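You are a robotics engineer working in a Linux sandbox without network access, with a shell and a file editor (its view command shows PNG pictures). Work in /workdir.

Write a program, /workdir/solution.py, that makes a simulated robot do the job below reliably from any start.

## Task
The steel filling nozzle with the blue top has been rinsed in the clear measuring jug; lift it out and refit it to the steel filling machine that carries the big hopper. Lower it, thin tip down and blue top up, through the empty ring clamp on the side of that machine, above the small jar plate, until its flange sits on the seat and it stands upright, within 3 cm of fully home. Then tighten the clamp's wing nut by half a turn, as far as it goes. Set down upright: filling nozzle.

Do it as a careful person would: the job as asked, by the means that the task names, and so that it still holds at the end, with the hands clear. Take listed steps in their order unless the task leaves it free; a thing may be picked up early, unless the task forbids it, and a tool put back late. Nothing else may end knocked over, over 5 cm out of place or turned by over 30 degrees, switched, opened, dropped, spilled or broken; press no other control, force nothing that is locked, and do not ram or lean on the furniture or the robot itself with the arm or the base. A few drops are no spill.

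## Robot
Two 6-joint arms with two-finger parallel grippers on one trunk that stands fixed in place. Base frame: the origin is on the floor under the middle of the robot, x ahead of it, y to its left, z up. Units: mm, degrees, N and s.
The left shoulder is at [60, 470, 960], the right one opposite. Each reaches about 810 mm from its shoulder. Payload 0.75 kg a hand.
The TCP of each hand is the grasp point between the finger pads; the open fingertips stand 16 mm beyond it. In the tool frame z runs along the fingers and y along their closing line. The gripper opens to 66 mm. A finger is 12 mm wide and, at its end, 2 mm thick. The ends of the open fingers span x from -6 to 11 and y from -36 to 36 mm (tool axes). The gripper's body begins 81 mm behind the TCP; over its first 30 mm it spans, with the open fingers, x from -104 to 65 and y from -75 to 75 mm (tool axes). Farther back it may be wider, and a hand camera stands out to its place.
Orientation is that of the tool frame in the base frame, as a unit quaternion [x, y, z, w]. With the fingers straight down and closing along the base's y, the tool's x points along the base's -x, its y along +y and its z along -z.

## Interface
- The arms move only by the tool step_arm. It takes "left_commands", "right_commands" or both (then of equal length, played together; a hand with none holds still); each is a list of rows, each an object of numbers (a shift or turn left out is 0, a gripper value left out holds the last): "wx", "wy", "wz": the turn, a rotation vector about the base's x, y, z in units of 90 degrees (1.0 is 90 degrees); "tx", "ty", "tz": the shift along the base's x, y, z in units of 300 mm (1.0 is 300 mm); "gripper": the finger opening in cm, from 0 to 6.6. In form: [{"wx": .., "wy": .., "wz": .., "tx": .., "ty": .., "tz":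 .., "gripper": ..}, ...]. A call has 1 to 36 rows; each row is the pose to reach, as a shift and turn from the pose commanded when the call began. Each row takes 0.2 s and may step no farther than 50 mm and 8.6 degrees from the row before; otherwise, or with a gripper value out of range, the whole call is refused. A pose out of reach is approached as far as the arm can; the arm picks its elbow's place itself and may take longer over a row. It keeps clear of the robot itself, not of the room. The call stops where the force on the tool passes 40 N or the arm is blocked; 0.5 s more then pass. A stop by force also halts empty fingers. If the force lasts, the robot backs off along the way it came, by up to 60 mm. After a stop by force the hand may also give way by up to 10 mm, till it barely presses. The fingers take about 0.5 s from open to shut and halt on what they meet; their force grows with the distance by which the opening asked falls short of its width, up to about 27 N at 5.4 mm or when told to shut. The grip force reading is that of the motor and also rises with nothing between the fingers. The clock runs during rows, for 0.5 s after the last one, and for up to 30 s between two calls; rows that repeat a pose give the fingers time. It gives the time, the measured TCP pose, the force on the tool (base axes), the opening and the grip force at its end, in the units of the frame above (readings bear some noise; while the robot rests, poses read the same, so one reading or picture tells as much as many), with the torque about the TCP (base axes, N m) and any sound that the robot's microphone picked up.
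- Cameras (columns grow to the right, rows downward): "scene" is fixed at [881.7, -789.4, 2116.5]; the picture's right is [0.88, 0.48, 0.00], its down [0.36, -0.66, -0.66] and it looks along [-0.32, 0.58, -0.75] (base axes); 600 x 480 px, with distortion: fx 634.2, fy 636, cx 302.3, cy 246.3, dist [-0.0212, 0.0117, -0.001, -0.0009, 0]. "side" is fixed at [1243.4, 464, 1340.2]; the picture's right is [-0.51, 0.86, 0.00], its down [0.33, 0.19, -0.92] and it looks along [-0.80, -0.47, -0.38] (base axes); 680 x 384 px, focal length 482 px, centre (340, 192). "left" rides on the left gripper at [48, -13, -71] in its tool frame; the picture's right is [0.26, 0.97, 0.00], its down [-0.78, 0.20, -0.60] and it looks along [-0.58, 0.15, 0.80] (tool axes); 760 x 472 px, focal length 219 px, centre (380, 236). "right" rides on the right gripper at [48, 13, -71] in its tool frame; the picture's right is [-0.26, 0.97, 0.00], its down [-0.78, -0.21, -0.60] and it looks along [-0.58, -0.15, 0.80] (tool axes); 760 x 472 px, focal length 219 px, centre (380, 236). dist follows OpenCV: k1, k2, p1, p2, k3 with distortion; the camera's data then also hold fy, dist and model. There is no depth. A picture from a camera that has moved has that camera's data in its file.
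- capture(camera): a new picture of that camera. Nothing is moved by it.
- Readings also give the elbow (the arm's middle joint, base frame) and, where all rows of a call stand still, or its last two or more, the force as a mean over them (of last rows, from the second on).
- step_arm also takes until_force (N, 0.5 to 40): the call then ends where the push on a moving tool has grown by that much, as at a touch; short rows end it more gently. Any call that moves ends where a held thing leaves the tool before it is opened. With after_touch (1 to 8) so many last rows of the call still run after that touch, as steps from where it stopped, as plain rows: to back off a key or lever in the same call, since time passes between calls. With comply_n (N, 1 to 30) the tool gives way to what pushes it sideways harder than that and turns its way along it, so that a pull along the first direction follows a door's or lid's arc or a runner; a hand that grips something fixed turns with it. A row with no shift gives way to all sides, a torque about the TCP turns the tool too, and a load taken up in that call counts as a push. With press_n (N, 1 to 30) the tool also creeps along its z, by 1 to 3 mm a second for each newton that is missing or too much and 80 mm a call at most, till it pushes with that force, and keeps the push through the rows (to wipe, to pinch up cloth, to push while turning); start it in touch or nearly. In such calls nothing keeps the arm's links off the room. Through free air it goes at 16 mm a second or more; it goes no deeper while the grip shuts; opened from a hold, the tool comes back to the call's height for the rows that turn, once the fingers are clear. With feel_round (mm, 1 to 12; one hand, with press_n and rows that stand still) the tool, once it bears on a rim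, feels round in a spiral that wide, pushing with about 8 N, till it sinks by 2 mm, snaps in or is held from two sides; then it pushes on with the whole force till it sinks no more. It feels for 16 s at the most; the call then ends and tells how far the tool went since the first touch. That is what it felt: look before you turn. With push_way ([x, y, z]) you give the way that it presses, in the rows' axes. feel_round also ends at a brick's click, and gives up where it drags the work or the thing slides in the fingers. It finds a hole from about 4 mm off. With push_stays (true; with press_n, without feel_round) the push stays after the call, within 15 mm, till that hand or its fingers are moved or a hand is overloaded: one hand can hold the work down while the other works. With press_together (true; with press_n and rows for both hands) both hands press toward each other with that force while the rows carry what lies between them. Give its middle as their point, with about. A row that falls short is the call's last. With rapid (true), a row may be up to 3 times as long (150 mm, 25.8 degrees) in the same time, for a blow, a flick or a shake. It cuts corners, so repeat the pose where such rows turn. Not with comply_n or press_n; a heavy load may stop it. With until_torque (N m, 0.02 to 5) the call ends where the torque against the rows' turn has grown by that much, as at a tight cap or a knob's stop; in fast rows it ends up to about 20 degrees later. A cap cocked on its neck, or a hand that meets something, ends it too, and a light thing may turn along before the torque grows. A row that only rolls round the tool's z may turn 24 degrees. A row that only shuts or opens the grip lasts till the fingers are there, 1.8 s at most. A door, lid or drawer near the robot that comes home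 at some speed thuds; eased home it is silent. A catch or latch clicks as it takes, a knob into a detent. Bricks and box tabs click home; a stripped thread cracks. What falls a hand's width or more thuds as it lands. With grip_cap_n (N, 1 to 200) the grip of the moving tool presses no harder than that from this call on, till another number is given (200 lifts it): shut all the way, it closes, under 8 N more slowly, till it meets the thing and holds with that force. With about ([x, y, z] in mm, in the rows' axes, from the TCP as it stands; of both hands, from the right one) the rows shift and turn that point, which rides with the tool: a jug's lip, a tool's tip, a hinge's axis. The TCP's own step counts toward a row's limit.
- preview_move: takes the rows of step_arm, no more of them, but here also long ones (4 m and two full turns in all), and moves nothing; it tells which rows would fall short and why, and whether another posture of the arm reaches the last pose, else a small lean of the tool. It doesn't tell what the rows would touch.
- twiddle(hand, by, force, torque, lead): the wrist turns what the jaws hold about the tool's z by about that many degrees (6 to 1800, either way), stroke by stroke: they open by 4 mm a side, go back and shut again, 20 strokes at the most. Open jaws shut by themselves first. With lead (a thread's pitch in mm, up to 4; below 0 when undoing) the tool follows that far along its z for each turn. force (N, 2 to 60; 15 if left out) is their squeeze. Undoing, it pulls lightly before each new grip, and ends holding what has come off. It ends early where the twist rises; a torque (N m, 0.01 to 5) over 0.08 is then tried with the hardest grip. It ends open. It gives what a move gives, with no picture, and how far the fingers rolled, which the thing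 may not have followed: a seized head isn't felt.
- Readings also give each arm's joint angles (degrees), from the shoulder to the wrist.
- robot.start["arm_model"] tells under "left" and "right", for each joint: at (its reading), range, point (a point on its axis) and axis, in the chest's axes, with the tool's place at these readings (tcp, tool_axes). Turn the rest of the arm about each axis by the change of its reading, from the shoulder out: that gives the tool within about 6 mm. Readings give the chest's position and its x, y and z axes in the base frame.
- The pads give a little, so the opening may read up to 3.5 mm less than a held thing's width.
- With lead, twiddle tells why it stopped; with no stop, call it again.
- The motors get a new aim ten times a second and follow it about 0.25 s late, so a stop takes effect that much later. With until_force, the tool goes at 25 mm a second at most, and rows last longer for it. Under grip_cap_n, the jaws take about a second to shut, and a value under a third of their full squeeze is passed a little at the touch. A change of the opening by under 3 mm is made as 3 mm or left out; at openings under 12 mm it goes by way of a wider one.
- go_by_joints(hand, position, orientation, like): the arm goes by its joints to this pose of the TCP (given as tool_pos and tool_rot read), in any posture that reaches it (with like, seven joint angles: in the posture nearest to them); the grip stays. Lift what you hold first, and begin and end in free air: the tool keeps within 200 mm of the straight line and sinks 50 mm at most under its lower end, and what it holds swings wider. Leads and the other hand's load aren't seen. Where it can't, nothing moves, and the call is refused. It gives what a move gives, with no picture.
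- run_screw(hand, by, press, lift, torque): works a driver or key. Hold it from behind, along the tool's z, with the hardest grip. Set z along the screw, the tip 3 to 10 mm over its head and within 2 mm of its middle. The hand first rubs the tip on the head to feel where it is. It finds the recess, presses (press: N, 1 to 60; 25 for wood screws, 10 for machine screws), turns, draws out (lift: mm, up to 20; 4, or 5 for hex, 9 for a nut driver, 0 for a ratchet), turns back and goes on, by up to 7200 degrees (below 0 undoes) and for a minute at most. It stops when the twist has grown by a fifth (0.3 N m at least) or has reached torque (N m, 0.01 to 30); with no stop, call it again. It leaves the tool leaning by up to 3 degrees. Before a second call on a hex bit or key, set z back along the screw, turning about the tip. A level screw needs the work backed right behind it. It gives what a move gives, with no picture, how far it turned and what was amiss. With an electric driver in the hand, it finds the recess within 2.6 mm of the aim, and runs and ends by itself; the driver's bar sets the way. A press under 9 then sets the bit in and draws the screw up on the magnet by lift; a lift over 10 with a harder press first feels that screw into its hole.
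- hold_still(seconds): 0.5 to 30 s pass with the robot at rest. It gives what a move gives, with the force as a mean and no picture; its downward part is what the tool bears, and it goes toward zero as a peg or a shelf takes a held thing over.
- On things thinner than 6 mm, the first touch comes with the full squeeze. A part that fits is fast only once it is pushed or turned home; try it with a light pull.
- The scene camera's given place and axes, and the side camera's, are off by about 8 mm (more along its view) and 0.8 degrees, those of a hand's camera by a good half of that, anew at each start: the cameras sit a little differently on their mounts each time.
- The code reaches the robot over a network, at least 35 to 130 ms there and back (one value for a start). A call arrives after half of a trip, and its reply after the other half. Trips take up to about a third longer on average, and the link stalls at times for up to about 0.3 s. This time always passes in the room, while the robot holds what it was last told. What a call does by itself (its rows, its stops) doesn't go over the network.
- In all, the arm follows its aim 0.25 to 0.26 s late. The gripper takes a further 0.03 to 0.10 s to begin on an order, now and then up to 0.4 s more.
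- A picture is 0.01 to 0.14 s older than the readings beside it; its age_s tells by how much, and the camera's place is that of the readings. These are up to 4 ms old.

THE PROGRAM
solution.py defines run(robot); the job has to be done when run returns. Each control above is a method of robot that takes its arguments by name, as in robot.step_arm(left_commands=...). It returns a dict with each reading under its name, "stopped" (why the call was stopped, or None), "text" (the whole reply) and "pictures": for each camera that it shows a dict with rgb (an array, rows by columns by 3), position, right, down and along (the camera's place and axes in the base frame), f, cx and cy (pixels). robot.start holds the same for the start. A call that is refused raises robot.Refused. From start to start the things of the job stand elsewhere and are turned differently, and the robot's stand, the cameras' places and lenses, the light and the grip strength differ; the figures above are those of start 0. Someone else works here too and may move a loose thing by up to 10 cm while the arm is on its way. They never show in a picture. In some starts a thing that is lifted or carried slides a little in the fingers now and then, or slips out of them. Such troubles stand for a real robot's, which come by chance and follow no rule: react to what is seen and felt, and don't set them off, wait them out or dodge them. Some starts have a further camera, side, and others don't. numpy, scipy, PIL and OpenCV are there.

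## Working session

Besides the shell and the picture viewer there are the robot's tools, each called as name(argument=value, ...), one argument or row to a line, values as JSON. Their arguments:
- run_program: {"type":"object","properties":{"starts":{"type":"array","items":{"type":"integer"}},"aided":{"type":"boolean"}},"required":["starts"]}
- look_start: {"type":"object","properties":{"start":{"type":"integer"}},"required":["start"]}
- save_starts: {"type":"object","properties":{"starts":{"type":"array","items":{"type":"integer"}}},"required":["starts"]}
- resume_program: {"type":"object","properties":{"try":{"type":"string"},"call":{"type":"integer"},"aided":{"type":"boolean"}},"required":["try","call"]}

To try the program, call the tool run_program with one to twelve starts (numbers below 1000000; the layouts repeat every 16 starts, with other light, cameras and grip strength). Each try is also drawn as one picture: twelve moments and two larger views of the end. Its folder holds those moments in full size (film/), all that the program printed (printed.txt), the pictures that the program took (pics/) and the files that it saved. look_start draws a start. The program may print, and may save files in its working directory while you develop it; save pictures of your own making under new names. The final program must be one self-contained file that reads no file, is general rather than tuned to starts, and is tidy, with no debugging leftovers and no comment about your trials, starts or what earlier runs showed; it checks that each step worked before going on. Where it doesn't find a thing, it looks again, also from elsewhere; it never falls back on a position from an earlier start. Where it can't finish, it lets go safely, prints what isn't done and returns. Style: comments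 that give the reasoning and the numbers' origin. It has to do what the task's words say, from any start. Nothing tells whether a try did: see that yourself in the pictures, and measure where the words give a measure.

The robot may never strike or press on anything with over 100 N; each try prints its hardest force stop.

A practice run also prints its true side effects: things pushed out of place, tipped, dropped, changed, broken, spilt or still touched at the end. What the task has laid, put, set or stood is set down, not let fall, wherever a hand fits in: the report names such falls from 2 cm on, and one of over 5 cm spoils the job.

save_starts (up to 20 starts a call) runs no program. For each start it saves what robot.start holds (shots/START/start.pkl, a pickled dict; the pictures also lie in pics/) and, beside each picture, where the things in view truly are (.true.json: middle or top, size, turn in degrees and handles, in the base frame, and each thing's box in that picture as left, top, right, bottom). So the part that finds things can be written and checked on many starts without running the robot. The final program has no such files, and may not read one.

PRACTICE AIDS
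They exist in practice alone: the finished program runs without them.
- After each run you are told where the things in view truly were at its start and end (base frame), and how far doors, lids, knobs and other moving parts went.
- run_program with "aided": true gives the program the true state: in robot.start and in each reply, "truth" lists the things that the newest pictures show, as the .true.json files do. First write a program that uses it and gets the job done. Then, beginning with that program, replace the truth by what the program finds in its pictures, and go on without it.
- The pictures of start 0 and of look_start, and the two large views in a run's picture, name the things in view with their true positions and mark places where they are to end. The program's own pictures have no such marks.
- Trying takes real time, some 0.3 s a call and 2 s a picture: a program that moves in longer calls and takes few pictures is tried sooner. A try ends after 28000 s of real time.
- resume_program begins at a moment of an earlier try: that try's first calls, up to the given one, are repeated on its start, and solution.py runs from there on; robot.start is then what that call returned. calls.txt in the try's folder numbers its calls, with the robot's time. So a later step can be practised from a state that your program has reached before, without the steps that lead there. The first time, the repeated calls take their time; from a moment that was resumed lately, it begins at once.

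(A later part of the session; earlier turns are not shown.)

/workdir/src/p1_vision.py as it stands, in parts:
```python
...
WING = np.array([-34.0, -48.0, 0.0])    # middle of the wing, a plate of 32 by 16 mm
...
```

run_program(
  starts=[0],
  aided=true,
)

```text
start 0: the program ran to its end; ended at 105 s after 81 calls; force stops 0; side effects: none; picture: runs/010_start0/film.png
truly, at the start (base frame, mm): wide filling nozzle middle [475.0, 53.0, 968.0], turned -90.0 degrees; nozzle holder top [750.0, 320.0, 918.0], turned -90.0 degrees; clamp wing nut middle [724.0, 272.0, 1023.0], turned to 180.0 degrees (shut 0.0, open 180.0); lotion jug middle [475.0, 38.0, 920.0], turned -90.0 degrees
truly, at the end (base frame, mm): wide filling nozzle middle [749.0, 321.0, 1044.0], turned -57.0 degrees; nozzle holder top [750.0, 320.0, 918.0], turned -90.0 degrees; clamp wing nut middle [722.0, 272.0, 1023.0], turned to 0.1 degrees (shut 0.0, open 180.0); nozzle clamp middle [732.0, 311.0, 1024.0], turned to 1.0 degrees (shut 0.0, open 40.0); rear clamp half middle [768.0, 311.0, 1024.0], turned to 1.0 degrees (shut 0.0, open 40.0); fill button middle [675.0, 480.0, 951.0], slid to -0.0 (shut 0.0, open 3.0); purge cup middle [850.0, 210.0, 876.0], turned -90.0 degrees; lotion jug middle [475.0, 38.0, 920.0], turned -90.0 degrees; open cream jar middle [645.0, 10.0, 868.0], turned -40.0 degrees; dose dial middle [675.0, 610.0, 955.0], turned to 120.0 degrees (shut 0.0, open 120.0); seals drawer middle [502.0, 130.0, 738.0], slid to 0.0 (shut 0.0, open 340.0); hopper lid middle [850.0, 475.0, 1282.0], turned -90.0 degrees; open cream jar middle [660.0, -75.0, 868.0], turned -15.0 degrees; fine filling nozzle middle [1005.0, 410.0, 974.0], turned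 -90.0 degrees; torn gasket middle [1010.0, 240.0, 850.0], turned -90.0 degrees; packing tray middle [850.0, -65.0, 863.0], turned 0.0 degrees
truly, parts that move: clamp wing nut turns from 0 (shut) to 180 (open) degrees: 180 at the start, -0 to 180 on the way, 0.1 at the end; nozzle clamp turns from 0 (shut) to 40 (open) degrees: 0 at the start, 0 to 1 on the way, 1 at the end; rear clamp half turns from 0 (shut) to 40 (open) degrees: 0 at the start, 0 to 1 on the way, 1 at the end; fill button slides from 0 (shut) to 3 (open) mm: -0 at the start, -0 to -0 on the way, -0 at the end; dose dial turns from 0 (shut) to 120 (open) degrees: 120 at the start, 120 to 120 on the way, 120 at the end; filler piston slides from 0 (shut) to 40 (open) mm: -0 at the start, -0 to -0 on the way, -0 at the end; seals drawer slides from 0 (shut) to 340 (open) mm: 0 at the start, 0 to 0 on the way, 0 at the end
 0.   0.5 -0.1] --+--- F[19 -8 -4] w5.6/27
170 torque [-0.11, 0.5, -0.29] -116.61722107509799
      truth [749.0, 321.0, 1044.0] tilt 0 [928.0, 1160.0] [('clamp ', 9.6), ('nozzle', 1.0), ('lotion', [475.0, 38.0, 920.0])]
  #68 look derr [-0.  -0.1 -0.1 -0.  -0.1 -0.  -0.   0.  -0. ]
  #69 t94 go [ 706.   273.4 1024.1] err [-0.3 -4.4 -0.2] [-0.2 -0.  -0.1] dq [ 0.4  0.3 -0.4  0.5 -0.1 -0.3] -+-+-- F[-9  2  2] w5.6/27
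180 torque [-0.04, -0.25, 0.04] -126.84711048100853
      truth [749.0, 321.0, 1044.0] tilt 0 [928.0, 1160.0] [('clamp ', -0.0), ('nozzle', 1.0), ('lotion', [475.0, 38.0, 920.0])]
  #70 look derr [ 0.  0.  0.  0.  0.  0.  0. -0.  0.]
  #71 t96 go [ 706.   273.4 1024.1] err [-0.7 -4.3 -1.2] [-1.1  0.2 -0.3] dq [ 0.4  0.2 -0.2  0.2  0.1  1. ] --+-+- F[15 -7 -7] w7.5/27
190 torque [-0.46, -0.35, 0.08] -135.5168545317969
      truth [749.0, 321.0, 1044.0] tilt 0 [928.0, 1160.0] [('clamp ', -0.0), ('nozzle', 1.0), ('lotion', [475.0, 38.0, 920.0])]
  #72 look derr [ 0.  0.  0. -0.  0. -0. -0. -0.  0.]
  #73 t98 go [ 706.   273.4 1024.1] err [-0.9 -4.6 -2. ] [-2.8  0.5 -0.3] dq [ 0.4  0.1 -0.2  0.7  0.4  2.2] ---++- F[ 3 -4 -9] w9.5/27
200 torque [-0.69, -0.31, 0.15] -144.2705687536989
      truth [749.0, 321.0, 1044.0] tilt 0 [928.0, 1160.0] [('clamp ', -0.0), ('nozzle', 1.0), ('lotion', [475.0, 38.0, 920.0])]
  #74 look derr [ 0. -0. -0. -0.  0.  0. -0. -0.  0.]
  #75 t99 go [ 706.   273.4 1024.1] err [-1.1 -5.3 -2.1] [-3.9  0.6 -0.4] dq [ 0.5  0.1 -0.2  0.7  0.4  3.3] ------ F[ 3 -2 -7] w12.8/27
210 torque [-1.09, 0.58, -0.48] -153.22780107425518
      truth [749.0, 321.0, 1044.0] tilt 0 [928.0, 1160.0] [('clamp ', -0.0), ('nozzle', 1.0), ('lotion', [475.0, 38.0, 920.0])]
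  #76 look derr [ 0.  0.  0. -0.  0. -0. -0. -0.  0.]
  #77 t102 go [ 706.   273.4 1024.1] err [-0.8 -3.7 -1.8] [-0.3  0.3 -0.1] dq [ 0.4  0.2 -0.1  0.5  0.  -0.1] -----+ F[ 0 -3 -7] w5.6/27
  #78 fingers (25,) [ 706.5  273.3 1025.5] F[ 2 -2 -6] w24.7/0
      truth [749.0, 321.0, 1044.0] tilt 0 [928.0, 1160.0] [('clamp ', 0.1), ('nozzle', 1.0), ('lotion', [475.0, 38.0, 920.0])]
  #79 look derr [ 0.   0.1  0.1  0.1  0.1  0.1  0.   0.  -0. ]
  #80 t105 go [ 646.   273.4 1024.1] err [ 0.8 -1.8 -1.7] [-0.2  0.3  0.3] dq [ 0.3  0.4 -0.5  1.   0.1 -0.6] +-++-+ F[16 -6 -5] w24.7/0
      truth [749.0, 321.0, 1044.0] tilt 0 [928.0, 1160.0] [('clamp ', 0.1), ('nozzle', 1.0), ('lotion', [475.0, 38.0, 920.0])]
  #81 look derr [ 0.   0.   0.  -0.  -0.  -0.1 -0.   0.   0. ]
calls 81 real 115 s
```

```bash
cd /workdir; sed -n '/#35/,$p' runs/010_start0/printed.txt | cut -c1-230; cd runs/010_start0; ls fit*; 
```

```text
  #35 look derr [-0.1 -0.  -0.   0.  -0.  -0.  -0.  -0.   0. ]
     nozzles [('[ 750.  321. 1158.]', '[-0.4  0.3]', 0.78)]
top-ring [ -1.   -0.4 133.9]
  #36 fingers (40,) [ 751.7  321.3 1115.9] F[ 2 -1  2] w39.8/0
  #37 fingers (66,) [ 751.7  321.4 1115.8] F[ 2 -1  1] w65.8/0
      truth [749.0, 321.0, 1044.0] tilt 0 [928.0, 1160.0] [('clamp ', 180.0), ('nozzle', 0.0), ('lotion', [475.0, 38.0, 920.0])]
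  #38 look derr [-0.1 -0.  -0.   0.  -0.1 -0.  -0.  -0.   0. ]
     nozzles [('[ 751.3  321.1 1158.3]', '[ 0. -0.]', 0.8)]
top-ring [  0.3  -0.4 134.2]
  #39 t60 go [ 671.7  316.1 1116.2] err [-0.9  1.8 10.4] [-0.2 -1.1 -0.1] dq [-0.2 -0.7 -0.2 -0.7  0.1  0.5] +-+--+ F[18 -6  0] w65.8/0
      truth [749.0, 321.0, 1044.0] tilt 0 [928.0, 1160.0] [('clamp ', 180.0), ('nozzle', 0.0), ('lotion', [475.0, 38.0, 920.0])]
  #40 look derr [-0.1  0.   0.   0.1  0.  -0.1 -0.  -0.   0. ]
     nozzles [('[ 751.7  321.6 1157.9]', '[-0.   0.2]', 0.82)]
top-ring [  0.7   0.2 133.8]
  #41 t62 go [ 627.   273.4 1074.1] err [ 0.3 -1.  -1.9] [-0.1  0.2 -0.1] dq [ 0.1  0.2 -0.1  0.2  0.1  0. ] +++--+ F[2 0 5] w65.8/0
  #42 t65 go [ 682.   273.4 1024.1] err [ 0.4 -1.3 -1.1] [-0.1  0.3 -0.1] dq [ 0.1  0.1 -0.2  0.3  0.3 -0.1] -+--++ F[-16   6   2] w65.8/0
      truth [749.0, 321.0, 1044.0] tilt 0 [928.0, 1160.0] [('clamp ', 180.0), ('nozzle', 0.0), ('lotion', [475.0, 38.0, 920.0])]
  #43 look derr [-0.1 -0.  -0.   0.1  0.  -0.  -0.  -0.   0. ]
     ring [ 752.2  321.6 1021.1] vs guess [ 1.2  0.1 -3. ] 0.51
  #44 t69 go [ 682.   273.4 1024.1] err [-0.3  2.6  2.6] [-0.2 -0.   0.2] dq [-0.2 -0.4  0.2  0.3  0.1 -0.1] --+--- F[13 -5 -5] w65.8/0
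  #45 t70 go [ 682.   273.4 1024.1] err [1.5 0.3 0.2] [-0.2 -0.  -0.2] dq [-0.2  0.1 -0.3 -0.5  0.3  0.5] ++---+ F[-13   6   4] w65.8/0
  #46 t72 go [ 682.   273.4 1024.1] err [-0.4  1.4  1. ] [-0.3 -0.   0. ] dq [-0.1 -0.2  0.2 -0.2  0.   0.5] +-++-- F[18 -7 -4] w65.8/0
  #47 t73 go [ 682.   273.4 1024.1] err [-0.6  0.4  0.7] [-0.2 -0.   0. ] dq [-0.  -0.2  0.2 -0.  -0.   0.2] ++-+-- F[-9  4  3] w65.8/0
      truth [749.0, 321.0, 1044.0] tilt 0 [928.0, 1160.0] [('clamp ', 180.0), ('nozzle', 0.0), ('lotion', [475.0, 38.0, 920.0])]
  #48 look derr [ 0.4  0.   0.  -0.2  0.   0.2  0.4  0.  -0. ]
     ring [ 754.2  318.7 1019.3] vs guess [ 3.2 -2.7 -4.8] 0.65
[ 25.5  32.3  89.7  41.3 -39.7  56.1]
  #49 fingers (25,) [ 680.3  269.4 1023. ] F[-11   7   3] w25.2/0
      truth [749.0, 321.0, 1044.0] tilt 0 [928.0, 1160.0] [('clamp ', 180.0), ('nozzle', 0.0), ('lotion', [475.0, 38.0, 920.0])]
  #50 look derr [ 0.  -0.1 -0.1 -0.  -0.   0.   0.1 -0.  -0. ]
  #51 t77 go [ 706.   273.4 1024.1] err [-0.9  0.4 -2.4] [ 0.1  0.3 -0.2] dq [-0.1 -0.1  0.5 -0.5  0.1  0.5] -+-++- F[-17   5   2] w25.2/0
  #52 t78 go [ 706.   273.4 1024.1] err [0.8 0.6 0.2] [-0.2  0.1  0. ] dq [-0.1  0.  -0.2  0.   0.2  0.1] ++-+-- F[-15   7   2] w25.2/0
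      truth [749.0, 321.0, 1044.0] tilt 0 [928.0, 1160.0] [('clamp ', 180.0), ('nozzle', 0.0), ('lotion', [475.0, 38.0, 920.0])]
  #53 look derr [-0. -0. -0.  0. -0. -0. -0. -0.  0.]
  #54 fingers (0,) [ 707.1  274.2 1023. ] F[-15   6   2] w5.6/27
      truth [749.0, 321.0, 1044.0] tilt 0 [928.0, 1160.0] [('clamp ', 179.9), ('nozzle', -0.0), ('lotion', [475.0, 38.0, 920.0])]
  #55 look derr [-0.  0.  0. -0.  0. -0. -0. -0.  0.]
      truth [749.0, 321.0, 1044.0] tilt 0 [928.0, 1160.0] [('clamp ', 179.9), ('nozzle', -0.0), ('lotion', [475.0, 38.0, 920.0])]
  #57 t82 go [ 706.   273.4 1024.1] err [0.8 0.5 0.5] [ 0.1  0.1 -0.1] dq [-0.1 -0.  -0.2 -0.   0.3 -0.1] +-+-+- F[16 -5 -6] w5.6/28
30 torque [-0.05, -0.47, 0.23] 23.424017726077413
      truth [749.0, 321.0, 1044.0] tilt 0 [928.0, 1160.0] [('clamp ', 149.6), ('nozzle', 0.1), ('lotion', [475.0, 38.0, 920.0])]
  #58 look derr [ 0.1  0.   0.  -0.   0.1  0.   0.   0.  -0. ]
  #59 t84 go [ 706.   273.4 1024.1] err [-0.9 -1.4  1.1] [-0.5  0.   0.2] dq [ 0.2 -0.1 -0.   0.7 -0.1 -0.1] +-++-- F[ 9 -4 -7] w5.6/27
60 torque [-0.09, -0.56, 0.17] -6.626973343536086
      truth [749.0, 321.0, 1044.0] tilt 0 [928.0, 1160.0] [('clamp ', 120.1), ('nozzle', 0.9), ('lotion', [475.0, 38.0, 920.0])]
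  #60 look derr [ 0.  -0.  -0.  -0.1 -0.  -0.   0.  -0.   0. ]
  #61 t86 go [ 706.   273.4 1024.1] err [-1.1 -3.4  2.5] [ 0.1 -0.1 -0.4] dq [ 0.3 -0.2 -0.  -0.   0.2 -0.2] ----+- F[-3  0 -7] w5.6/27
90 torque [-0.03, -0.49, 0.08] -36.72620268245573
      truth [749.0, 321.0, 1044.0] tilt 0 [928.0, 1160.0] [('clamp ', 89.5), ('nozzle', 1.0), ('lotion', [475.0, 38.0, 920.0])]
  #62 look derr [-0.1  0.   0.   0.  -0.  -0.  -0.   0.  -0. ]
  #63 t89 go [ 706.   273.4 1024.1] err [-0.6 -4.4  1.1] [-0.3  0.  -0.4] dq [ 0.3 -0.  -0.2  0.1  0.3  0.1] -+-++- F[-14   1   4] w5.6/27
120 torque [-0.13, 0.12, 0.19] -66.49067944313252
      truth [749.0, 321.0, 1044.0] tilt 0 [928.0, 1160.0] [('clamp ', 60.0), ('nozzle', 1.0), ('lotion', [475.0, 38.0, 920.0])]
  #64 look derr [-0.  -0.  -0.  -0.  -0.1 -0.  -0.   0.   0. ]
  #65 t91 go [ 706.   273.4 1024.1] err [-0.8 -5.1  0.3] [-0.7  0.4 -0.5] dq [ 0.4 -0.  -0.3  0.5  0.6  0.1] ---++- F[ 6 -6 -7] w5.6/28
150 torque [-0.17, -0.24, 0.4] -96.44263772413532
      truth [749.0, 321.0, 1044.0] tilt 0 [928.0, 1160.0] [('clamp ', 30.4), ('nozzle', 1.0), ('lotion', [475.0, 38.0, 920.0])]
  #66 look derr [-0. -0. -0.  0. -0.  0.  0.  0. -0.]
  #67 t93 go [ 706.   273.4 1024.1] err [-1.2 -4.7 -0.8] [ 0.   0.4 -0.6] dq [ 0.3 -0.  -0.   0.   0.5 -0.1] --+--- F[19 -8 -4] w5.6/27
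170 torque [-0.11, 0.5, -0.29] -116.61722107509799
      truth [749.0, 321.0, 1044.0] tilt 0 [928.0, 1160.0] [('clamp ', 9.6), ('nozzle', 1.0), ('lotion', [475.0, 38.0, 920.0])]
  #68 look derr [-0.  -0.1 -0.1 -0.  -0.1 -0.  -0.   0.  -0. ]
  #69 t94 go [ 706.   273.4 1024.1] err [-0.3 -4.4 -0.2] [-0.2 -0.  -0.1] dq [ 0.4  0.3 -0.4  0.5 -0.1 -0.3] -+-+-- F[-9  2  2] w5.6/27
180 torque [-0.04, -0.25, 0.04] -126.84711048100853
      truth [749.0, 321.0, 1044.0] tilt 0 [928.0, 1160.0] [('clamp ', -0.0), ('nozzle', 1.0), ('lotion', [475.0, 38.0, 920.0])]
  #70 look derr [ 0.  0.  0.  0.  0.  0.  0. -0.  0.]
  #71 t96 go [ 706.   273.4 1024.1] err [-0.7 -4.3 -1.2] [-1.1  0.2 -0.3] dq [ 0.4  0.2 -0.2  0.2  0.1  1. ] --+-+- F[15 -7 -7] w7.5/27
190 torque [-0.46, -0.35, 0.08] -135.5168545317969
      truth [749.0, 321.0, 1044.0] tilt 0 [928.0, 1160.0] [('clamp ', -0.0), ('nozzle', 1.0), ('lotion', [475.0, 38.0, 920.0])]
  #72 look derr [ 0.  0.  0. -0.  0. -0. -0. -0.  0.]
  #73 t98 go [ 706.   273.4 1024.1] err [-0.9 -4.6 -2. ] [-2.8  0.5 -0.3] dq [ 0.4  0.1 -0.2  0.7  0.4  2.2] ---++- F[ 3 -4 -9] w9.5/27
200 torque [-0.69, -0.31, 0.15] -144.2705687536989
      truth [749.0, 321.0, 1044.0] tilt 0 [928.0, 1160.0] [('clamp ', -0.0), ('nozzle', 1.0), ('lotion', [475.0, 38.0, 920.0])]
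  #74 look derr [ 0. -0. -0. -0.  0.  0. -0. -0.  0.]
  #75 t99 go [ 706.   273.4 1024.1] err [-1.1 -5.3 -2.1] [-3.9  0.6 -0.4] dq [ 0.5  0.1 -0.2  0.7  0.4  3.3] ------ F[ 3 -2 -7] w12.8/27
210 torque [-1.09, 0.58, -0.48] -153.22780107425518
      truth [749.0, 321.0, 1044.0] tilt 0 [928.0, 1160.0] [('clamp ', -0.0), ('nozzle', 1.0), ('lotion', [475.0, 38.0, 920.0])]
  #76 look derr [ 0.  0.  0. -0.  0. -0. -0. -0.  0.]
  #77 t102 go [ 706.   273.4 1024.1] err [-0.8 -3.7 -1.8] [-0.3  0.3 -0.1] dq [ 0.4  0.2 -0.1  0.5  0.  -0.1] -----+ F[ 0 -3 -7] w5.6/27
  #78 fingers (25,) [ 706.5  273.3 1025.5] F[ 2 -2 -6] w24.7/0
      truth [749.0, 321.0, 1044.0] tilt 0 [928.0, 1160.0] [('clamp ', 0.1), ('nozzle', 1.0), ('lotion', [475.0, 38.0, 920.0])]
  #79 look derr [ 0.   0.1  0.1  0.1  0.1  0.1  0.   0.  -0. ]
  #80 t105 go [ 646.   273.4 1024.1] err [ 0.8 -1.8 -1.7] [-0.2  0.3  0.3] dq [ 0.3  0.4 -0.5  1.   0.1 -0.6] +-++-+ F[16 -6 -5] w24.7/0
      truth [749.0, 321.0, 1044.0] tilt 0 [928.0, 1160.0] [('clamp ', 0.1), ('nozzle', 1.0), ('lotion', [475.0, 38.0, 920.0])]
  #81 look derr [ 0.   0.   0.  -0.  -0.  -0.1 -0.   0.   0. ]
calls 81 real 115 s
fit_002.jpg
fit_004.jpg
fit_007.jpg
fit_010.jpg
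fit_017.jpg
fit_024.jpg
fit_026.jpg
fit_028.jpg
fit_030.jpg
fit_032.jpg
fit_035.jpg
fit_038.jpg
fit_040.jpg
fit_043.jpg
fit_048.jpg
fit_050.jpg
fit_053.jpg
fit_055.jpg
fit_058.jpg
fit_060.jpg
fit_062.jpg
fit_064.jpg
fit_066.jpg
fit_068.jpg
fit_070.jpg
fit_072.jpg
fit_074.jpg
fit_076.jpg
fit_079.jpg
fit_081.jpg
```

View /workdir/runs/010_start0/film.png

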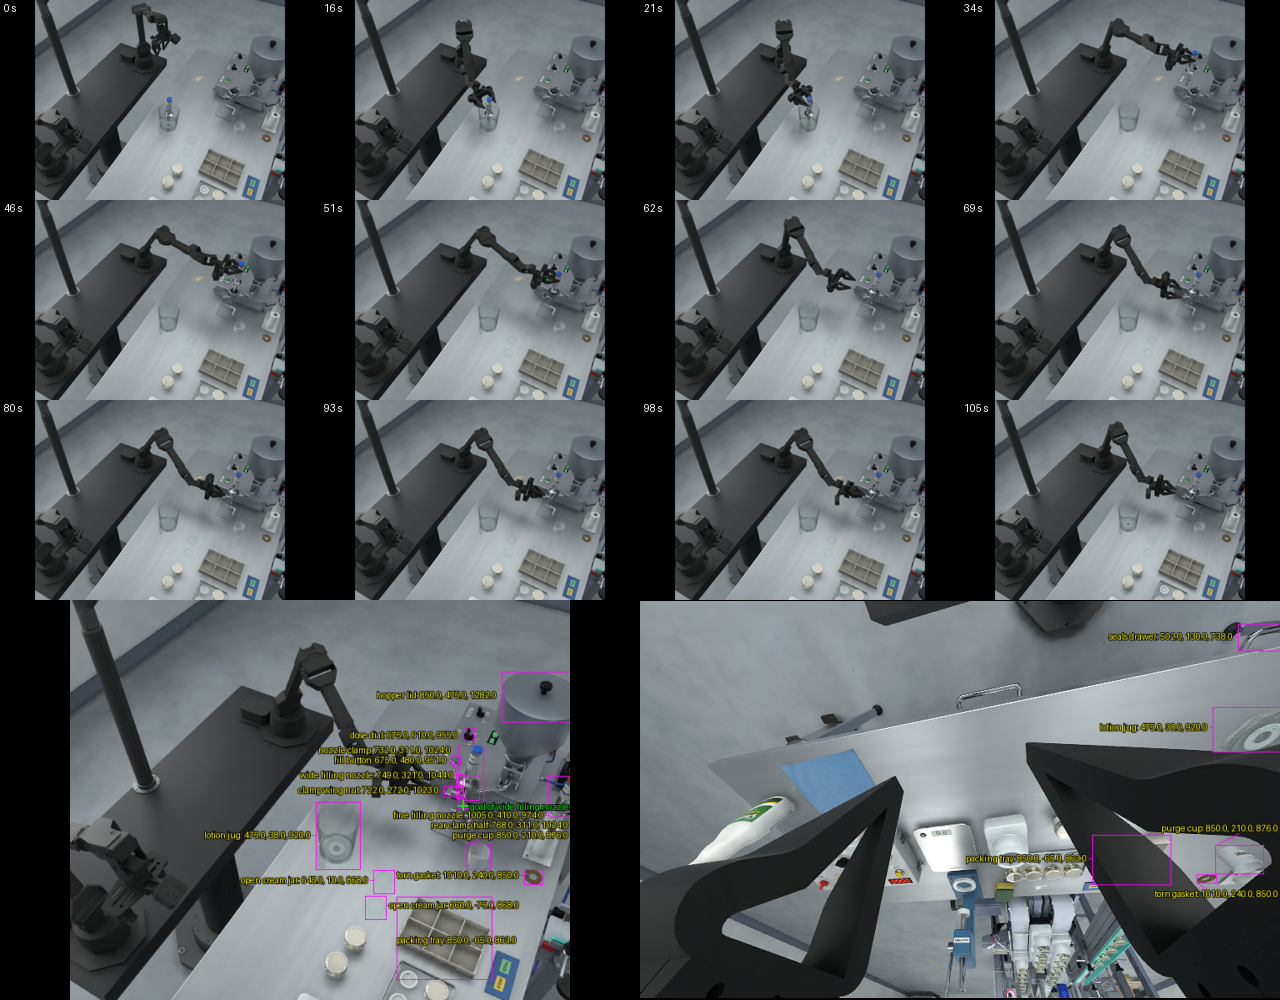

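```bash
cd /workdir
cat > solution.py <<'E'
import numpy as np
from scipy.spatial.transform import Rotation as Ro
def show(tag, r, c):
    t = {u['name']: u for u in c.get('truth') or []}
    n = t.get('wide filling nozzle', {})
    print(tag, r['left_tool_pos'], r['left_wrist_force'], r['left_gripper_width'], r.get('stopped'), n.get('centre'), n.get('tilt'), n.get('foot_top_z'), t.get('nozzle clamp', {}).get('now'), t.get('clamp wing nut', {}).get('now'), [l for l in r['text'].split('\n') if 'sound' in l or 'heard' in l])
def run(robot):
    show('start', robot.start, robot.capture(camera='left'))
    v = np.array([706 - 750., 273.4 - 360, 0])
    th = 0
    for new in list(range(4, 41, 4)) + [30, 20, 10, 4, 0, -2]:
        rows = []
        for t in np.linspace(th, new, 4)[1:].tolist() + [new]:
            d = Ro.from_euler('z', -t, degrees=True).apply(v) - Ro.from_euler('z', -th, degrees=True).apply(v)
            rows.append(dict(tx=d[0] / 300, ty=d[1] / 300, wz=-(t - th) / 90))
        th = new
        r = robot.step_arm(left_commands=rows)
        show('open %d' % th, r, robot.capture(camera='left'))
        if r['stopped']: break
    robot.step_arm(left_commands=[dict(gripper=2.5)] * 3)
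    robot.step_arm(left_commands=[dict(tx=-30/300), dict(tx=-60/300)])
    robot.capture(camera='side')
E
```

```text
(no output)
```

resume_program(
  try="010_start0",
  call=54,
  aided=true,
)

```text
start 0: the program ran to its end; ended at 108 s after 36 calls; force stops 0; side effects: spilled 8 ml or g; the machine was left at fault (leak filler); something was spilt; picture: runs/011_start0/film.png
truly, at the start (base frame, mm): wide filling nozzle middle [475.0, 53.0, 968.0], turned -90.0 degrees; nozzle holder top [750.0, 320.0, 918.0], turned -90.0 degrees; clamp wing nut middle [724.0, 272.0, 1023.0], turned to 180.0 degrees (shut 0.0, open 180.0); lotion jug middle [475.0, 38.0, 920.0], turned -90.0 degrees
truly, at the end (base frame, mm): wide filling nozzle middle [749.0, 319.0, 1031.0], turned -59.0 degrees; nozzle holder top [750.0, 320.0, 918.0], turned -90.0 degrees; clamp wing nut middle [700.0, 283.0, 1023.0], turned to 175.1 degrees (shut 0.0, open 180.0); nozzle clamp middle [719.0, 317.0, 1024.0], turned to 16.4 degrees (shut 0.0, open 40.0); rear clamp half middle [781.0, 317.0, 1024.0], turned to 16.4 degrees (shut 0.0, open 40.0); fill button middle [675.0, 480.0, 951.0], slid to -0.0 (shut 0.0, open 3.0); purge cup middle [850.0, 210.0, 876.0], turned -90.0 degrees; lotion jug middle [475.0, 38.0, 920.0], turned -90.0 degrees; open cream jar middle [645.0, 10.0, 868.0], turned -40.0 degrees; seals drawer middle [502.0, 130.0, 738.0], slid to 0.0 (shut 0.0, open 340.0); dose dial middle [675.0, 610.0, 955.0], turned to 120.0 degrees (shut 0.0, open 120.0); open cream jar middle [660.0, -75.0, 868.0], turned -15.0 degrees; fine filling nozzle middle [1005.0, 410.0, 974.0], turned -90.0 degrees; hopper lid middle [850.0, 475.0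, 1282.0], turned -90.0 degrees; torn gasket middle [1010.0, 240.0, 850.0], turned -90.0 degrees; packing tray middle [850.0, -65.0, 863.0], turned 0.0 degrees
truly, parts that move: clamp wing nut turns from 0 (shut) to 180 (open) degrees: 180 at the start, 175.1 to 180 on the way, 175.1 at the end; nozzle clamp turns from 0 (shut) to 40 (open) degrees: 0 at the start, 0 to 40 on the way, 16.4 at the end; rear clamp half turns from 0 (shut) to 40 (open) degrees: 0 at the start, 0 to 40 on the way, 16.4 at the end; fill button slides from 0 (shut) to 3 (open) mm: -0 at the start, -0 to -0 on the way, -0 at the end; dose dial turns from 0 (shut) to 120 (open) degrees: 120 at the start, 120 to 120 on the way, 120 at the end; seals drawer slides from 0 (shut) to 340 (open) mm: 0 at the start, 0 to 0 on the way, 0 at the end; filler piston slides from 0 (shut) to 40 (open) mm: -0 at the start, -0 to -0 on the way, -0 at the end; filler power switch turns from 0 (shut) to 90 (open) degrees: 90 at the start, 90 to 90 on the way, 90 at the end
start [705.2, 263.3, 1021.6] [-15.4, 6.4, 1.9] 5.6 None [749.0, 321.0, 1044.0] 0 [928.0, 1160.0] -0.0 179.9 []
open 4 [702.0, 266.0, 1020.7] [12.3, -6.2, 1.1] 5.6 None [749.0, 321.0, 1044.0] 0 [928.0, 1160.0] 2.3 179.9 []
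open 8 [696.7, 269.9, 1020.0] [16.6, -6.4, -0.1] 5.6 None [749.0, 321.0, 1044.0] 0 [928.0, 1160.0] 5.7 179.9 []
open 12 [691.6, 274.4, 1019.5] [13.7, -4.3, -0.2] 5.6 None [749.0, 321.0, 1044.0] 0 [928.0, 1160.0] 9.7 180.0 []
open 16 [686.8, 279.2, 1019.0] [15.4, -3.7, -0.1] 5.6 None [749.0, 319.0, 1031.0] 0 [915.0, 1147.0] 13.4 180.0 []
open 20 [682.3, 284.1, 1018.5] [15.5, -4.1, 1.2] 5.6 None [749.0, 319.0, 1031.0] 0 [915.0, 1147.0] 17.1 180.0 []
open 24 [678.0, 290.3, 1018.1] [14.0, -2.3, -0.1] 5.6 None [749.0, 319.0, 1031.0] 0 [915.0, 1147.0] 21.5 180.0 []
open 28 [673.9, 296.2, 1018.0] [13.6, -1.5, 0.1] 5.6 None [749.0, 319.0, 1031.0] 0 [915.0, 1147.0] 25.5 180.0 []
open 32 [669.6, 303.1, 1017.7] [10.8, -2.0, 0.9] 5.6 None [749.0, 319.0, 1031.0] 0 [915.0, 1147.0] 30.1 180.0 []
open 36 [665.3, 310.6, 1017.6] [-4.8, 0.7, -0.1] 5.6 None [749.0, 319.0, 1031.0] 0 [915.0, 1147.0] 35.1 180.0 []
open 40 [661.8, 318.6, 1017.4] [-9.2, 1.0, 0.0] 5.6 None [749.0, 319.0, 1031.0] 0 [915.0, 1147.0] 40.0 180.0 []
open 30 [672.3, 298.7, 1017.4] [13.9, 0.1, 0.6] 5.6 None [749.0, 319.0, 1031.0] 0 [915.0, 1147.0] 27.1 180.0 []
open 20 [679.8, 285.9, 1018.6] [-6.9, 4.4, 0.7] 5.6 None [749.0, 319.0, 1031.0] 0 [915.0, 1147.0] 18.7 180.0 []
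open 10 [690.7, 273.9, 1019.9] [-15.8, 7.5, 1.0] 5.6 None [749.0, 319.0, 1031.0] 0 [915.0, 1147.0] 10.0 179.6 []
open 4 [698.9, 267.0, 1021.0] [-14.1, 6.3, 0.8] 5.6 None [749.0, 319.0, 1031.0] 0 [915.0, 1147.0] 3.9 179.6 []
open 0 [705.0, 262.9, 1021.7] [-15.2, 7.9, 1.7] 5.6 None [749.0, 319.0, 1031.0] 0 [915.0, 1147.0] -0.0 179.4 []
open -2 [705.6, 262.2, 1021.7] [-29.9, 12.5, 3.4] 5.6 None [749.0, 319.0, 1031.0] 0 [915.0, 1147.0] -0.0 179.4 []
```

```bash
cd /workdir
cat > solution.py <<'E'
import numpy as np
from scipy.spatial.transform import Rotation as Ro
def show(tag, r, c):
    t = {u['name']: u for u in c.get('truth') or []}
    n = t.get('wide filling nozzle', {})
    print(tag, r['clock'], r['left_tool_pos'], r['left_wrist_force'], r['left_gripper_width'], r.get('stopped'), n.get('centre'), n.get('tilt'), n.get('foot_top_z'), t.get('nozzle clamp', {}).get('now'), t.get('clamp wing nut', {}).get('now'), [l for l in r['text'].split('\n') if 'sound' in l or 'heard' in l])
def run(robot):
    show('start', robot.start, robot.capture(camera='left'))
    v = np.array([706 - 750., 273.4 - 360, 0])
    th = 0
    for new in [16, -1]:
        rows = []
        for t in np.linspace(th, new, 6)[1:].tolist() + [new]:
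            d = Ro.from_euler('z', -t, degrees=True).apply(v) - Ro.from_euler('z', -th, degrees=True).apply(v)
            rows.append(dict(tx=d[0] / 300, ty=d[1] / 300, wz=-(t - th) / 90))
        th = new
        r = robot.step_arm(left_commands=rows)
        show('open %d' % th, r, robot.capture(camera='left'))
    for k in range(2):
        r = robot.step_arm(left_commands=[dict(wx=t / 90) for t in np.linspace(0, 95, 14)[1:].tolist()])
        show('roll', r, robot.capture(camera='left'))
    robot.step_arm(left_commands=[dict(wx=-5/90), dict(wx=-10/90)])
    robot.step_arm(left_commands=[dict(gripper=3.5)] * 3)
    r = robot.step_arm(left_commands=[dict(tx=-30/300), dict(tx=-60/300)])
    show('end', r, robot.capture(camera='left'))
    robot.hold_still(seconds=10)
    robot.capture(camera='side')
E
```

```text
(no output)
```

resume_program(
  try="010_start0",
  call=54,
  aided=true,
)

```text
start 0: the program ran to its end; ended at 105 s after 15 calls; force stops 0; side effects: spilled 7 ml or g; the machine was left at fault (leak filler); something was spilt; picture: runs/012_start0/film.png
truly, at the start (base frame, mm): wide filling nozzle middle [475.0, 53.0, 968.0], turned -90.0 degrees; nozzle holder top [750.0, 320.0, 918.0], turned -90.0 degrees; clamp wing nut middle [724.0, 272.0, 1023.0], turned to 180.0 degrees (shut 0.0, open 180.0); lotion jug middle [475.0, 38.0, 920.0], turned -90.0 degrees
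truly, at the end (base frame, mm): wide filling nozzle middle [749.0, 321.0, 1031.0], turned -59.0 degrees; nozzle holder top [750.0, 320.0, 918.0], turned -90.0 degrees; clamp wing nut middle [724.0, 272.0, 1023.0], turned to 0.0 degrees (shut 0.0, open 180.0); nozzle clamp middle [733.0, 310.0, 1024.0], turned to 0.0 degrees (shut 0.0, open 40.0); rear clamp half middle [767.0, 310.0, 1024.0], turned to 0.0 degrees (shut 0.0, open 40.0); fill button middle [675.0, 480.0, 951.0], slid to -0.0 (shut 0.0, open 3.0); purge cup middle [850.0, 210.0, 876.0], turned -90.0 degrees; lotion jug middle [475.0, 38.0, 920.0], turned -90.0 degrees; open cream jar middle [645.0, 10.0, 868.0], turned -40.0 degrees; seals drawer middle [502.0, 130.0, 738.0], slid to 0.0 (shut 0.0, open 340.0); dose dial middle [675.0, 610.0, 955.0], turned to 120.0 degrees (shut 0.0, open 120.0); open cream jar middle [660.0, -75.0, 868.0], turned -15.0 degrees; fine filling nozzle middle [1005.0, 410.0, 974.0], turned -90.0 degrees; hopper lid middle [850.0, 475.0, 1282.0], turned -90.0 degrees; torn gasket middle [1010.0, 240.0, 850.0], turned -90.0 degrees; packing tray middle [850.0, -65.0, 863.0], turned 0.0 degrees
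truly, parts that move: clamp wing nut turns from 0 (shut) to 180 (open) degrees: 180 at the start, -0 to 180 on the way, 0 at the end; nozzle clamp turns from 0 (shut) to 40 (open) degrees: -0 at the start, -0 to 13.3 on the way, 0 at the end; rear clamp half turns from 0 (shut) to 40 (open) degrees: -0 at the start, -0 to 13.3 on the way, 0 at the end; fill button slides from 0 (shut) to 3 (open) mm: -0 at the start, -0 to -0 on the way, -0 at the end; dose dial turns from 0 (shut) to 120 (open) degrees: 120 at the start, 120 to 120 on the way, 120 at the end; seals drawer slides from 0 (shut) to 340 (open) mm: 0 at the start, 0 to 0 on the way, 0 at the end; filler piston slides from 0 (shut) to 40 (open) mm: -0 at the start, -0 to -0 on the way, -0 at the end
start 79.7 [705.2, 263.3, 1021.6] [-15.4, 6.4, 1.9] 5.6 None [749.0, 321.0, 1044.0] 0 [928.0, 1160.0] -0.0 179.9 []
open 16 81.7 [686.9, 279.1, 1019.0] [15.7, -4.9, 1.7] 5.6 None [749.0, 321.0, 1031.0] 0 [915.0, 1147.0] 13.3 180.0 []
open -1 83.7 [705.3, 263.0, 1021.7] [-24.2, 10.2, 2.5] 5.6 None [749.0, 321.0, 1031.0] 0 [915.0, 1147.0] -0.0 179.3 []
roll 87.1 [706.1, 259.0, 1025.5] [-17.6, 5.3, 1.0] 5.6 None [749.0, 321.0, 1031.0] 0 [915.0, 1147.0] -0.0 84.7 []
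roll 90.4 [705.3, 256.3, 1022.5] [-5.8, 4.2, 1.9] 7.3 None [749.0, 321.0, 1031.0] 0 [915.0, 1147.0] 0.0 -0.0 []
end 94.1 [651.1, 259.9, 1005.9] [14.8, -7.1, -5.3] 34.7 None [749.0, 321.0, 1031.0] 0 [915.0, 1147.0] 0.0 0.0 []
```

```bash
cd /workdir
sed -i 's/for new in \[16, -1\]/for new in [10, 10, 10, -1]/' solution.py
```

```text
(no output)
```

resume_program(
  try="010_start0",
  call=54,
  aided=true,
)

```text
start 0: the program ran to its end; ended at 109 s after 19 calls; force stops 0; side effects: none; picture: runs/013_start0/film.png
truly, at the start (base frame, mm): wide filling nozzle middle [475.0, 53.0, 968.0], turned -90.0 degrees; nozzle holder top [750.0, 320.0, 918.0], turned -90.0 degrees; clamp wing nut middle [724.0, 272.0, 1023.0], turned to 180.0 degrees (shut 0.0, open 180.0); lotion jug middle [475.0, 38.0, 920.0], turned -90.0 degrees
truly, at the end (base frame, mm): wide filling nozzle middle [749.0, 319.0, 1044.0], turned -58.0 degrees; nozzle holder top [750.0, 320.0, 918.0], turned -90.0 degrees; clamp wing nut middle [724.0, 272.0, 1023.0], turned to -0.0 degrees (shut 0.0, open 180.0); nozzle clamp middle [733.0, 310.0, 1024.0], turned to 0.0 degrees (shut 0.0, open 40.0); rear clamp half middle [767.0, 310.0, 1024.0], turned to 0.0 degrees (shut 0.0, open 40.0); fill button middle [675.0, 480.0, 951.0], slid to -0.0 (shut 0.0, open 3.0); purge cup middle [850.0, 210.0, 876.0], turned -90.0 degrees; lotion jug middle [475.0, 38.0, 920.0], turned -90.0 degrees; open cream jar middle [645.0, 10.0, 868.0], turned -40.0 degrees; seals drawer middle [502.0, 130.0, 738.0], slid to 0.0 (shut 0.0, open 340.0); dose dial middle [675.0, 610.0, 955.0], turned to 120.0 degrees (shut 0.0, open 120.0); open cream jar middle [660.0, -75.0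, 868.0], turned -15.0 degrees; fine filling nozzle middle [1005.0, 410.0, 974.0], turned -90.0 degrees; hopper lid middle [850.0, 475.0, 1282.0], turned -90.0 degrees; torn gasket middle [1010.0, 240.0, 850.0], turned -90.0 degrees; packing tray middle [850.0, -65.0, 863.0], turned 0.0 degrees
truly, parts that move: clamp wing nut turns from 0 (shut) to 180 (open) degrees: 180 at the start, -0 to 180 on the way, -0 at the end; nozzle clamp turns from 0 (shut) to 40 (open) degrees: -0 at the start, -0 to 7.7 on the way, 0 at the end; rear clamp half turns from 0 (shut) to 40 (open) degrees: -0 at the start, -0 to 7.7 on the way, 0 at the end; fill button slides from 0 (shut) to 3 (open) mm: -0 at the start, -0 to -0 on the way, -0 at the end; dose dial turns from 0 (shut) to 120 (open) degrees: 120 at the start, 120 to 120 on the way, 120 at the end; seals drawer slides from 0 (shut) to 340 (open) mm: 0 at the start, 0 to 0 on the way, 0 at the end
start 79.7 [705.2, 263.3, 1021.6] [-15.4, 6.4, 1.9] 5.6 None [749.0, 321.0, 1044.0] 0 [928.0, 1160.0] -0.0 179.9 []
open 10 81.8 [694.5, 271.9, 1019.8] [12.8, -5.7, 1.1] 5.6 None [749.0, 321.0, 1044.0] 0 [928.0, 1160.0] 7.5 180.0 []
open 10 83.8 [694.2, 272.1, 1019.8] [12.3, -4.9, 0.6] 5.6 None [749.0, 321.0, 1044.0] 0 [928.0, 1160.0] 7.6 180.0 []
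open 10 85.8 [694.1, 272.1, 1019.9] [12.6, -4.6, 0.6] 5.6 None [749.0, 321.0, 1044.0] 0 [928.0, 1160.0] 7.7 179.9 []
open -1 87.8 [705.7, 263.0, 1021.7] [-28.3, 11.3, 2.8] 5.6 None [749.0, 319.0, 1044.0] 0 [928.0, 1160.0] -0.0 179.4 []
roll 91.1 [705.9, 259.4, 1025.4] [-11.2, 2.8, 0.7] 5.6 None [749.0, 319.0, 1044.0] 0 [928.0, 1160.0] -0.0 84.4 []
roll 94.5 [705.7, 256.3, 1022.3] [-8.7, 2.4, 2.9] 7.1 None [749.0, 319.0, 1044.0] 0 [928.0, 1160.0] 0.0 -0.0 []
end 98.2 [652.3, 260.2, 1004.9] [14.7, -8.4, -5.2] 34.7 None [749.0, 319.0, 1044.0] 0 [928.0, 1160.0] 0.0 -0.0 []
```

```bash
cd /workdir
python3 - <<'E'
import cv2, numpy as np
ims=[cv2.imread('runs/010_start0/fit_%03d.jpg'%i)[100:660,400:1160] for i in (43,48,53,79)]
cv2.imwrite('v/a.png', np.vstack([np.hstack(ims[:2]),np.hstack(ims[2:])]))
E
python3 - <<'E'
import json,glob
for s in range(16):
    t=json.load(open(glob.glob(f'/workdir/shots/{s}/pics/*scene*.true.json')[0]))
    t=t if isinstance(t,list) else t.get('things',t)
    import pickle; st=pickle.load(open(f'/workdir/shots/{s}/start.pkl','rb'))
    print(s,[(u['name'],u.get('centre'),u.get('yaw')) for u in t if u['name'] in('lotion jug',)], st['left_tool_pos'], st['right_tool_pos'], list(st['pictures']))
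E
```

```text
0 [('lotion jug', [475.0, 38.0, 920.0], -90.0)] [293.1, 299.1, 1157.5] [300.4, -469.7, 1158.2] ['scene', 'right', 'left', 'side']
1 [('lotion jug', [469.0, -45.0, 920.0], -90.0)] [295.5, 196.2, 1157.3] [300.3, -470.1, 1158.1] ['scene', 'right', 'left', 'side']
2 [('lotion jug', [382.0, 155.0, 920.0], -90.0)] [312.5, 366.4, 1157.5] [300.2, -469.9, 1158.4] ['scene', 'right', 'left', 'side']
3 [('lotion jug', [314.0, -95.0, 920.0], -90.0)] [299.3, 189.4, 1177.8] [300.5, -469.6, 1158.4] ['scene', 'right', 'left', 'side']
4 [('lotion jug', [375.0, -213.0, 920.0], -90.0)] [300.4, 470.3, 1158.1] [301.1, -186.9, 1156.8] ['scene', 'right', 'left', 'side']
5 [('lotion jug', [375.0, -99.0, 920.0], -90.0)] [305.4, 181.0, 1156.4] [300.5, -469.8, 1158.3] ['scene', 'right', 'left', 'side']
6 [('lotion jug', [298.0, 5.0, 920.0], -90.0)] [306.4, 285.6, 1157.4] [300.8, -470.5, 1158.1] ['scene', 'right', 'left', 'side']
7 [('lotion jug', [475.0, -62.0, 920.0], -90.0)] [272.3, 227.2, 1157.8] [300.4, -470.5, 1158.3] ['scene', 'right', 'left', 'side']
8 [('lotion jug', [475.0, -32.0, 920.0], -90.0)] [301.2, 290.2, 1182.0] [300.7, -470.3, 1158.0] ['scene', 'right', 'left', 'side']
9 [('lotion jug', [475.0, 4.0, 920.0], -90.0)] [295.7, 296.1, 1190.3] [300.5, -470.2, 1158.3] ['scene', 'right', 'left', 'side']
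10 [('lotion jug', [375.0, -54.0, 920.0], -90.0)] [260.1, 129.3, 1179.6] [300.3, -470.4, 1158.6] ['scene', 'right', 'left', 'side']
11 [('lotion jug', [375.0, 103.0, 920.0], -90.0)] [273.1, 226.4, 1157.0] [300.4, -469.8, 1158.3] ['scene', 'right', 'left', 'side']
12 [('lotion jug', [414.0, 5.0, 920.0], -90.0)] [297.7, 192.5, 1156.3] [301.0, -470.1, 1158.5] ['scene', 'right', 'left', 'side']
13 [('lotion jug', [375.0, -11.0, 920.0], -90.0)] [297.9, 192.7, 1157.3] [279.8, -77.9, 1155.7] ['scene', 'right', 'left', 'side']
14 [('lotion jug', [375.0, -637.0, 920.0], -90.0)] [300.4, 470.1, 1158.4] [336.5, -475.7, 1157.7] ['scene', 'right', 'left', 'side']
15 [('lotion jug', [375.0, -637.0, 920.0], -90.0)] [300.5, 469.8, 1158.6] [287.6, -303.6, 1158.0] ['scene', 'right', 'left', 'side']
```

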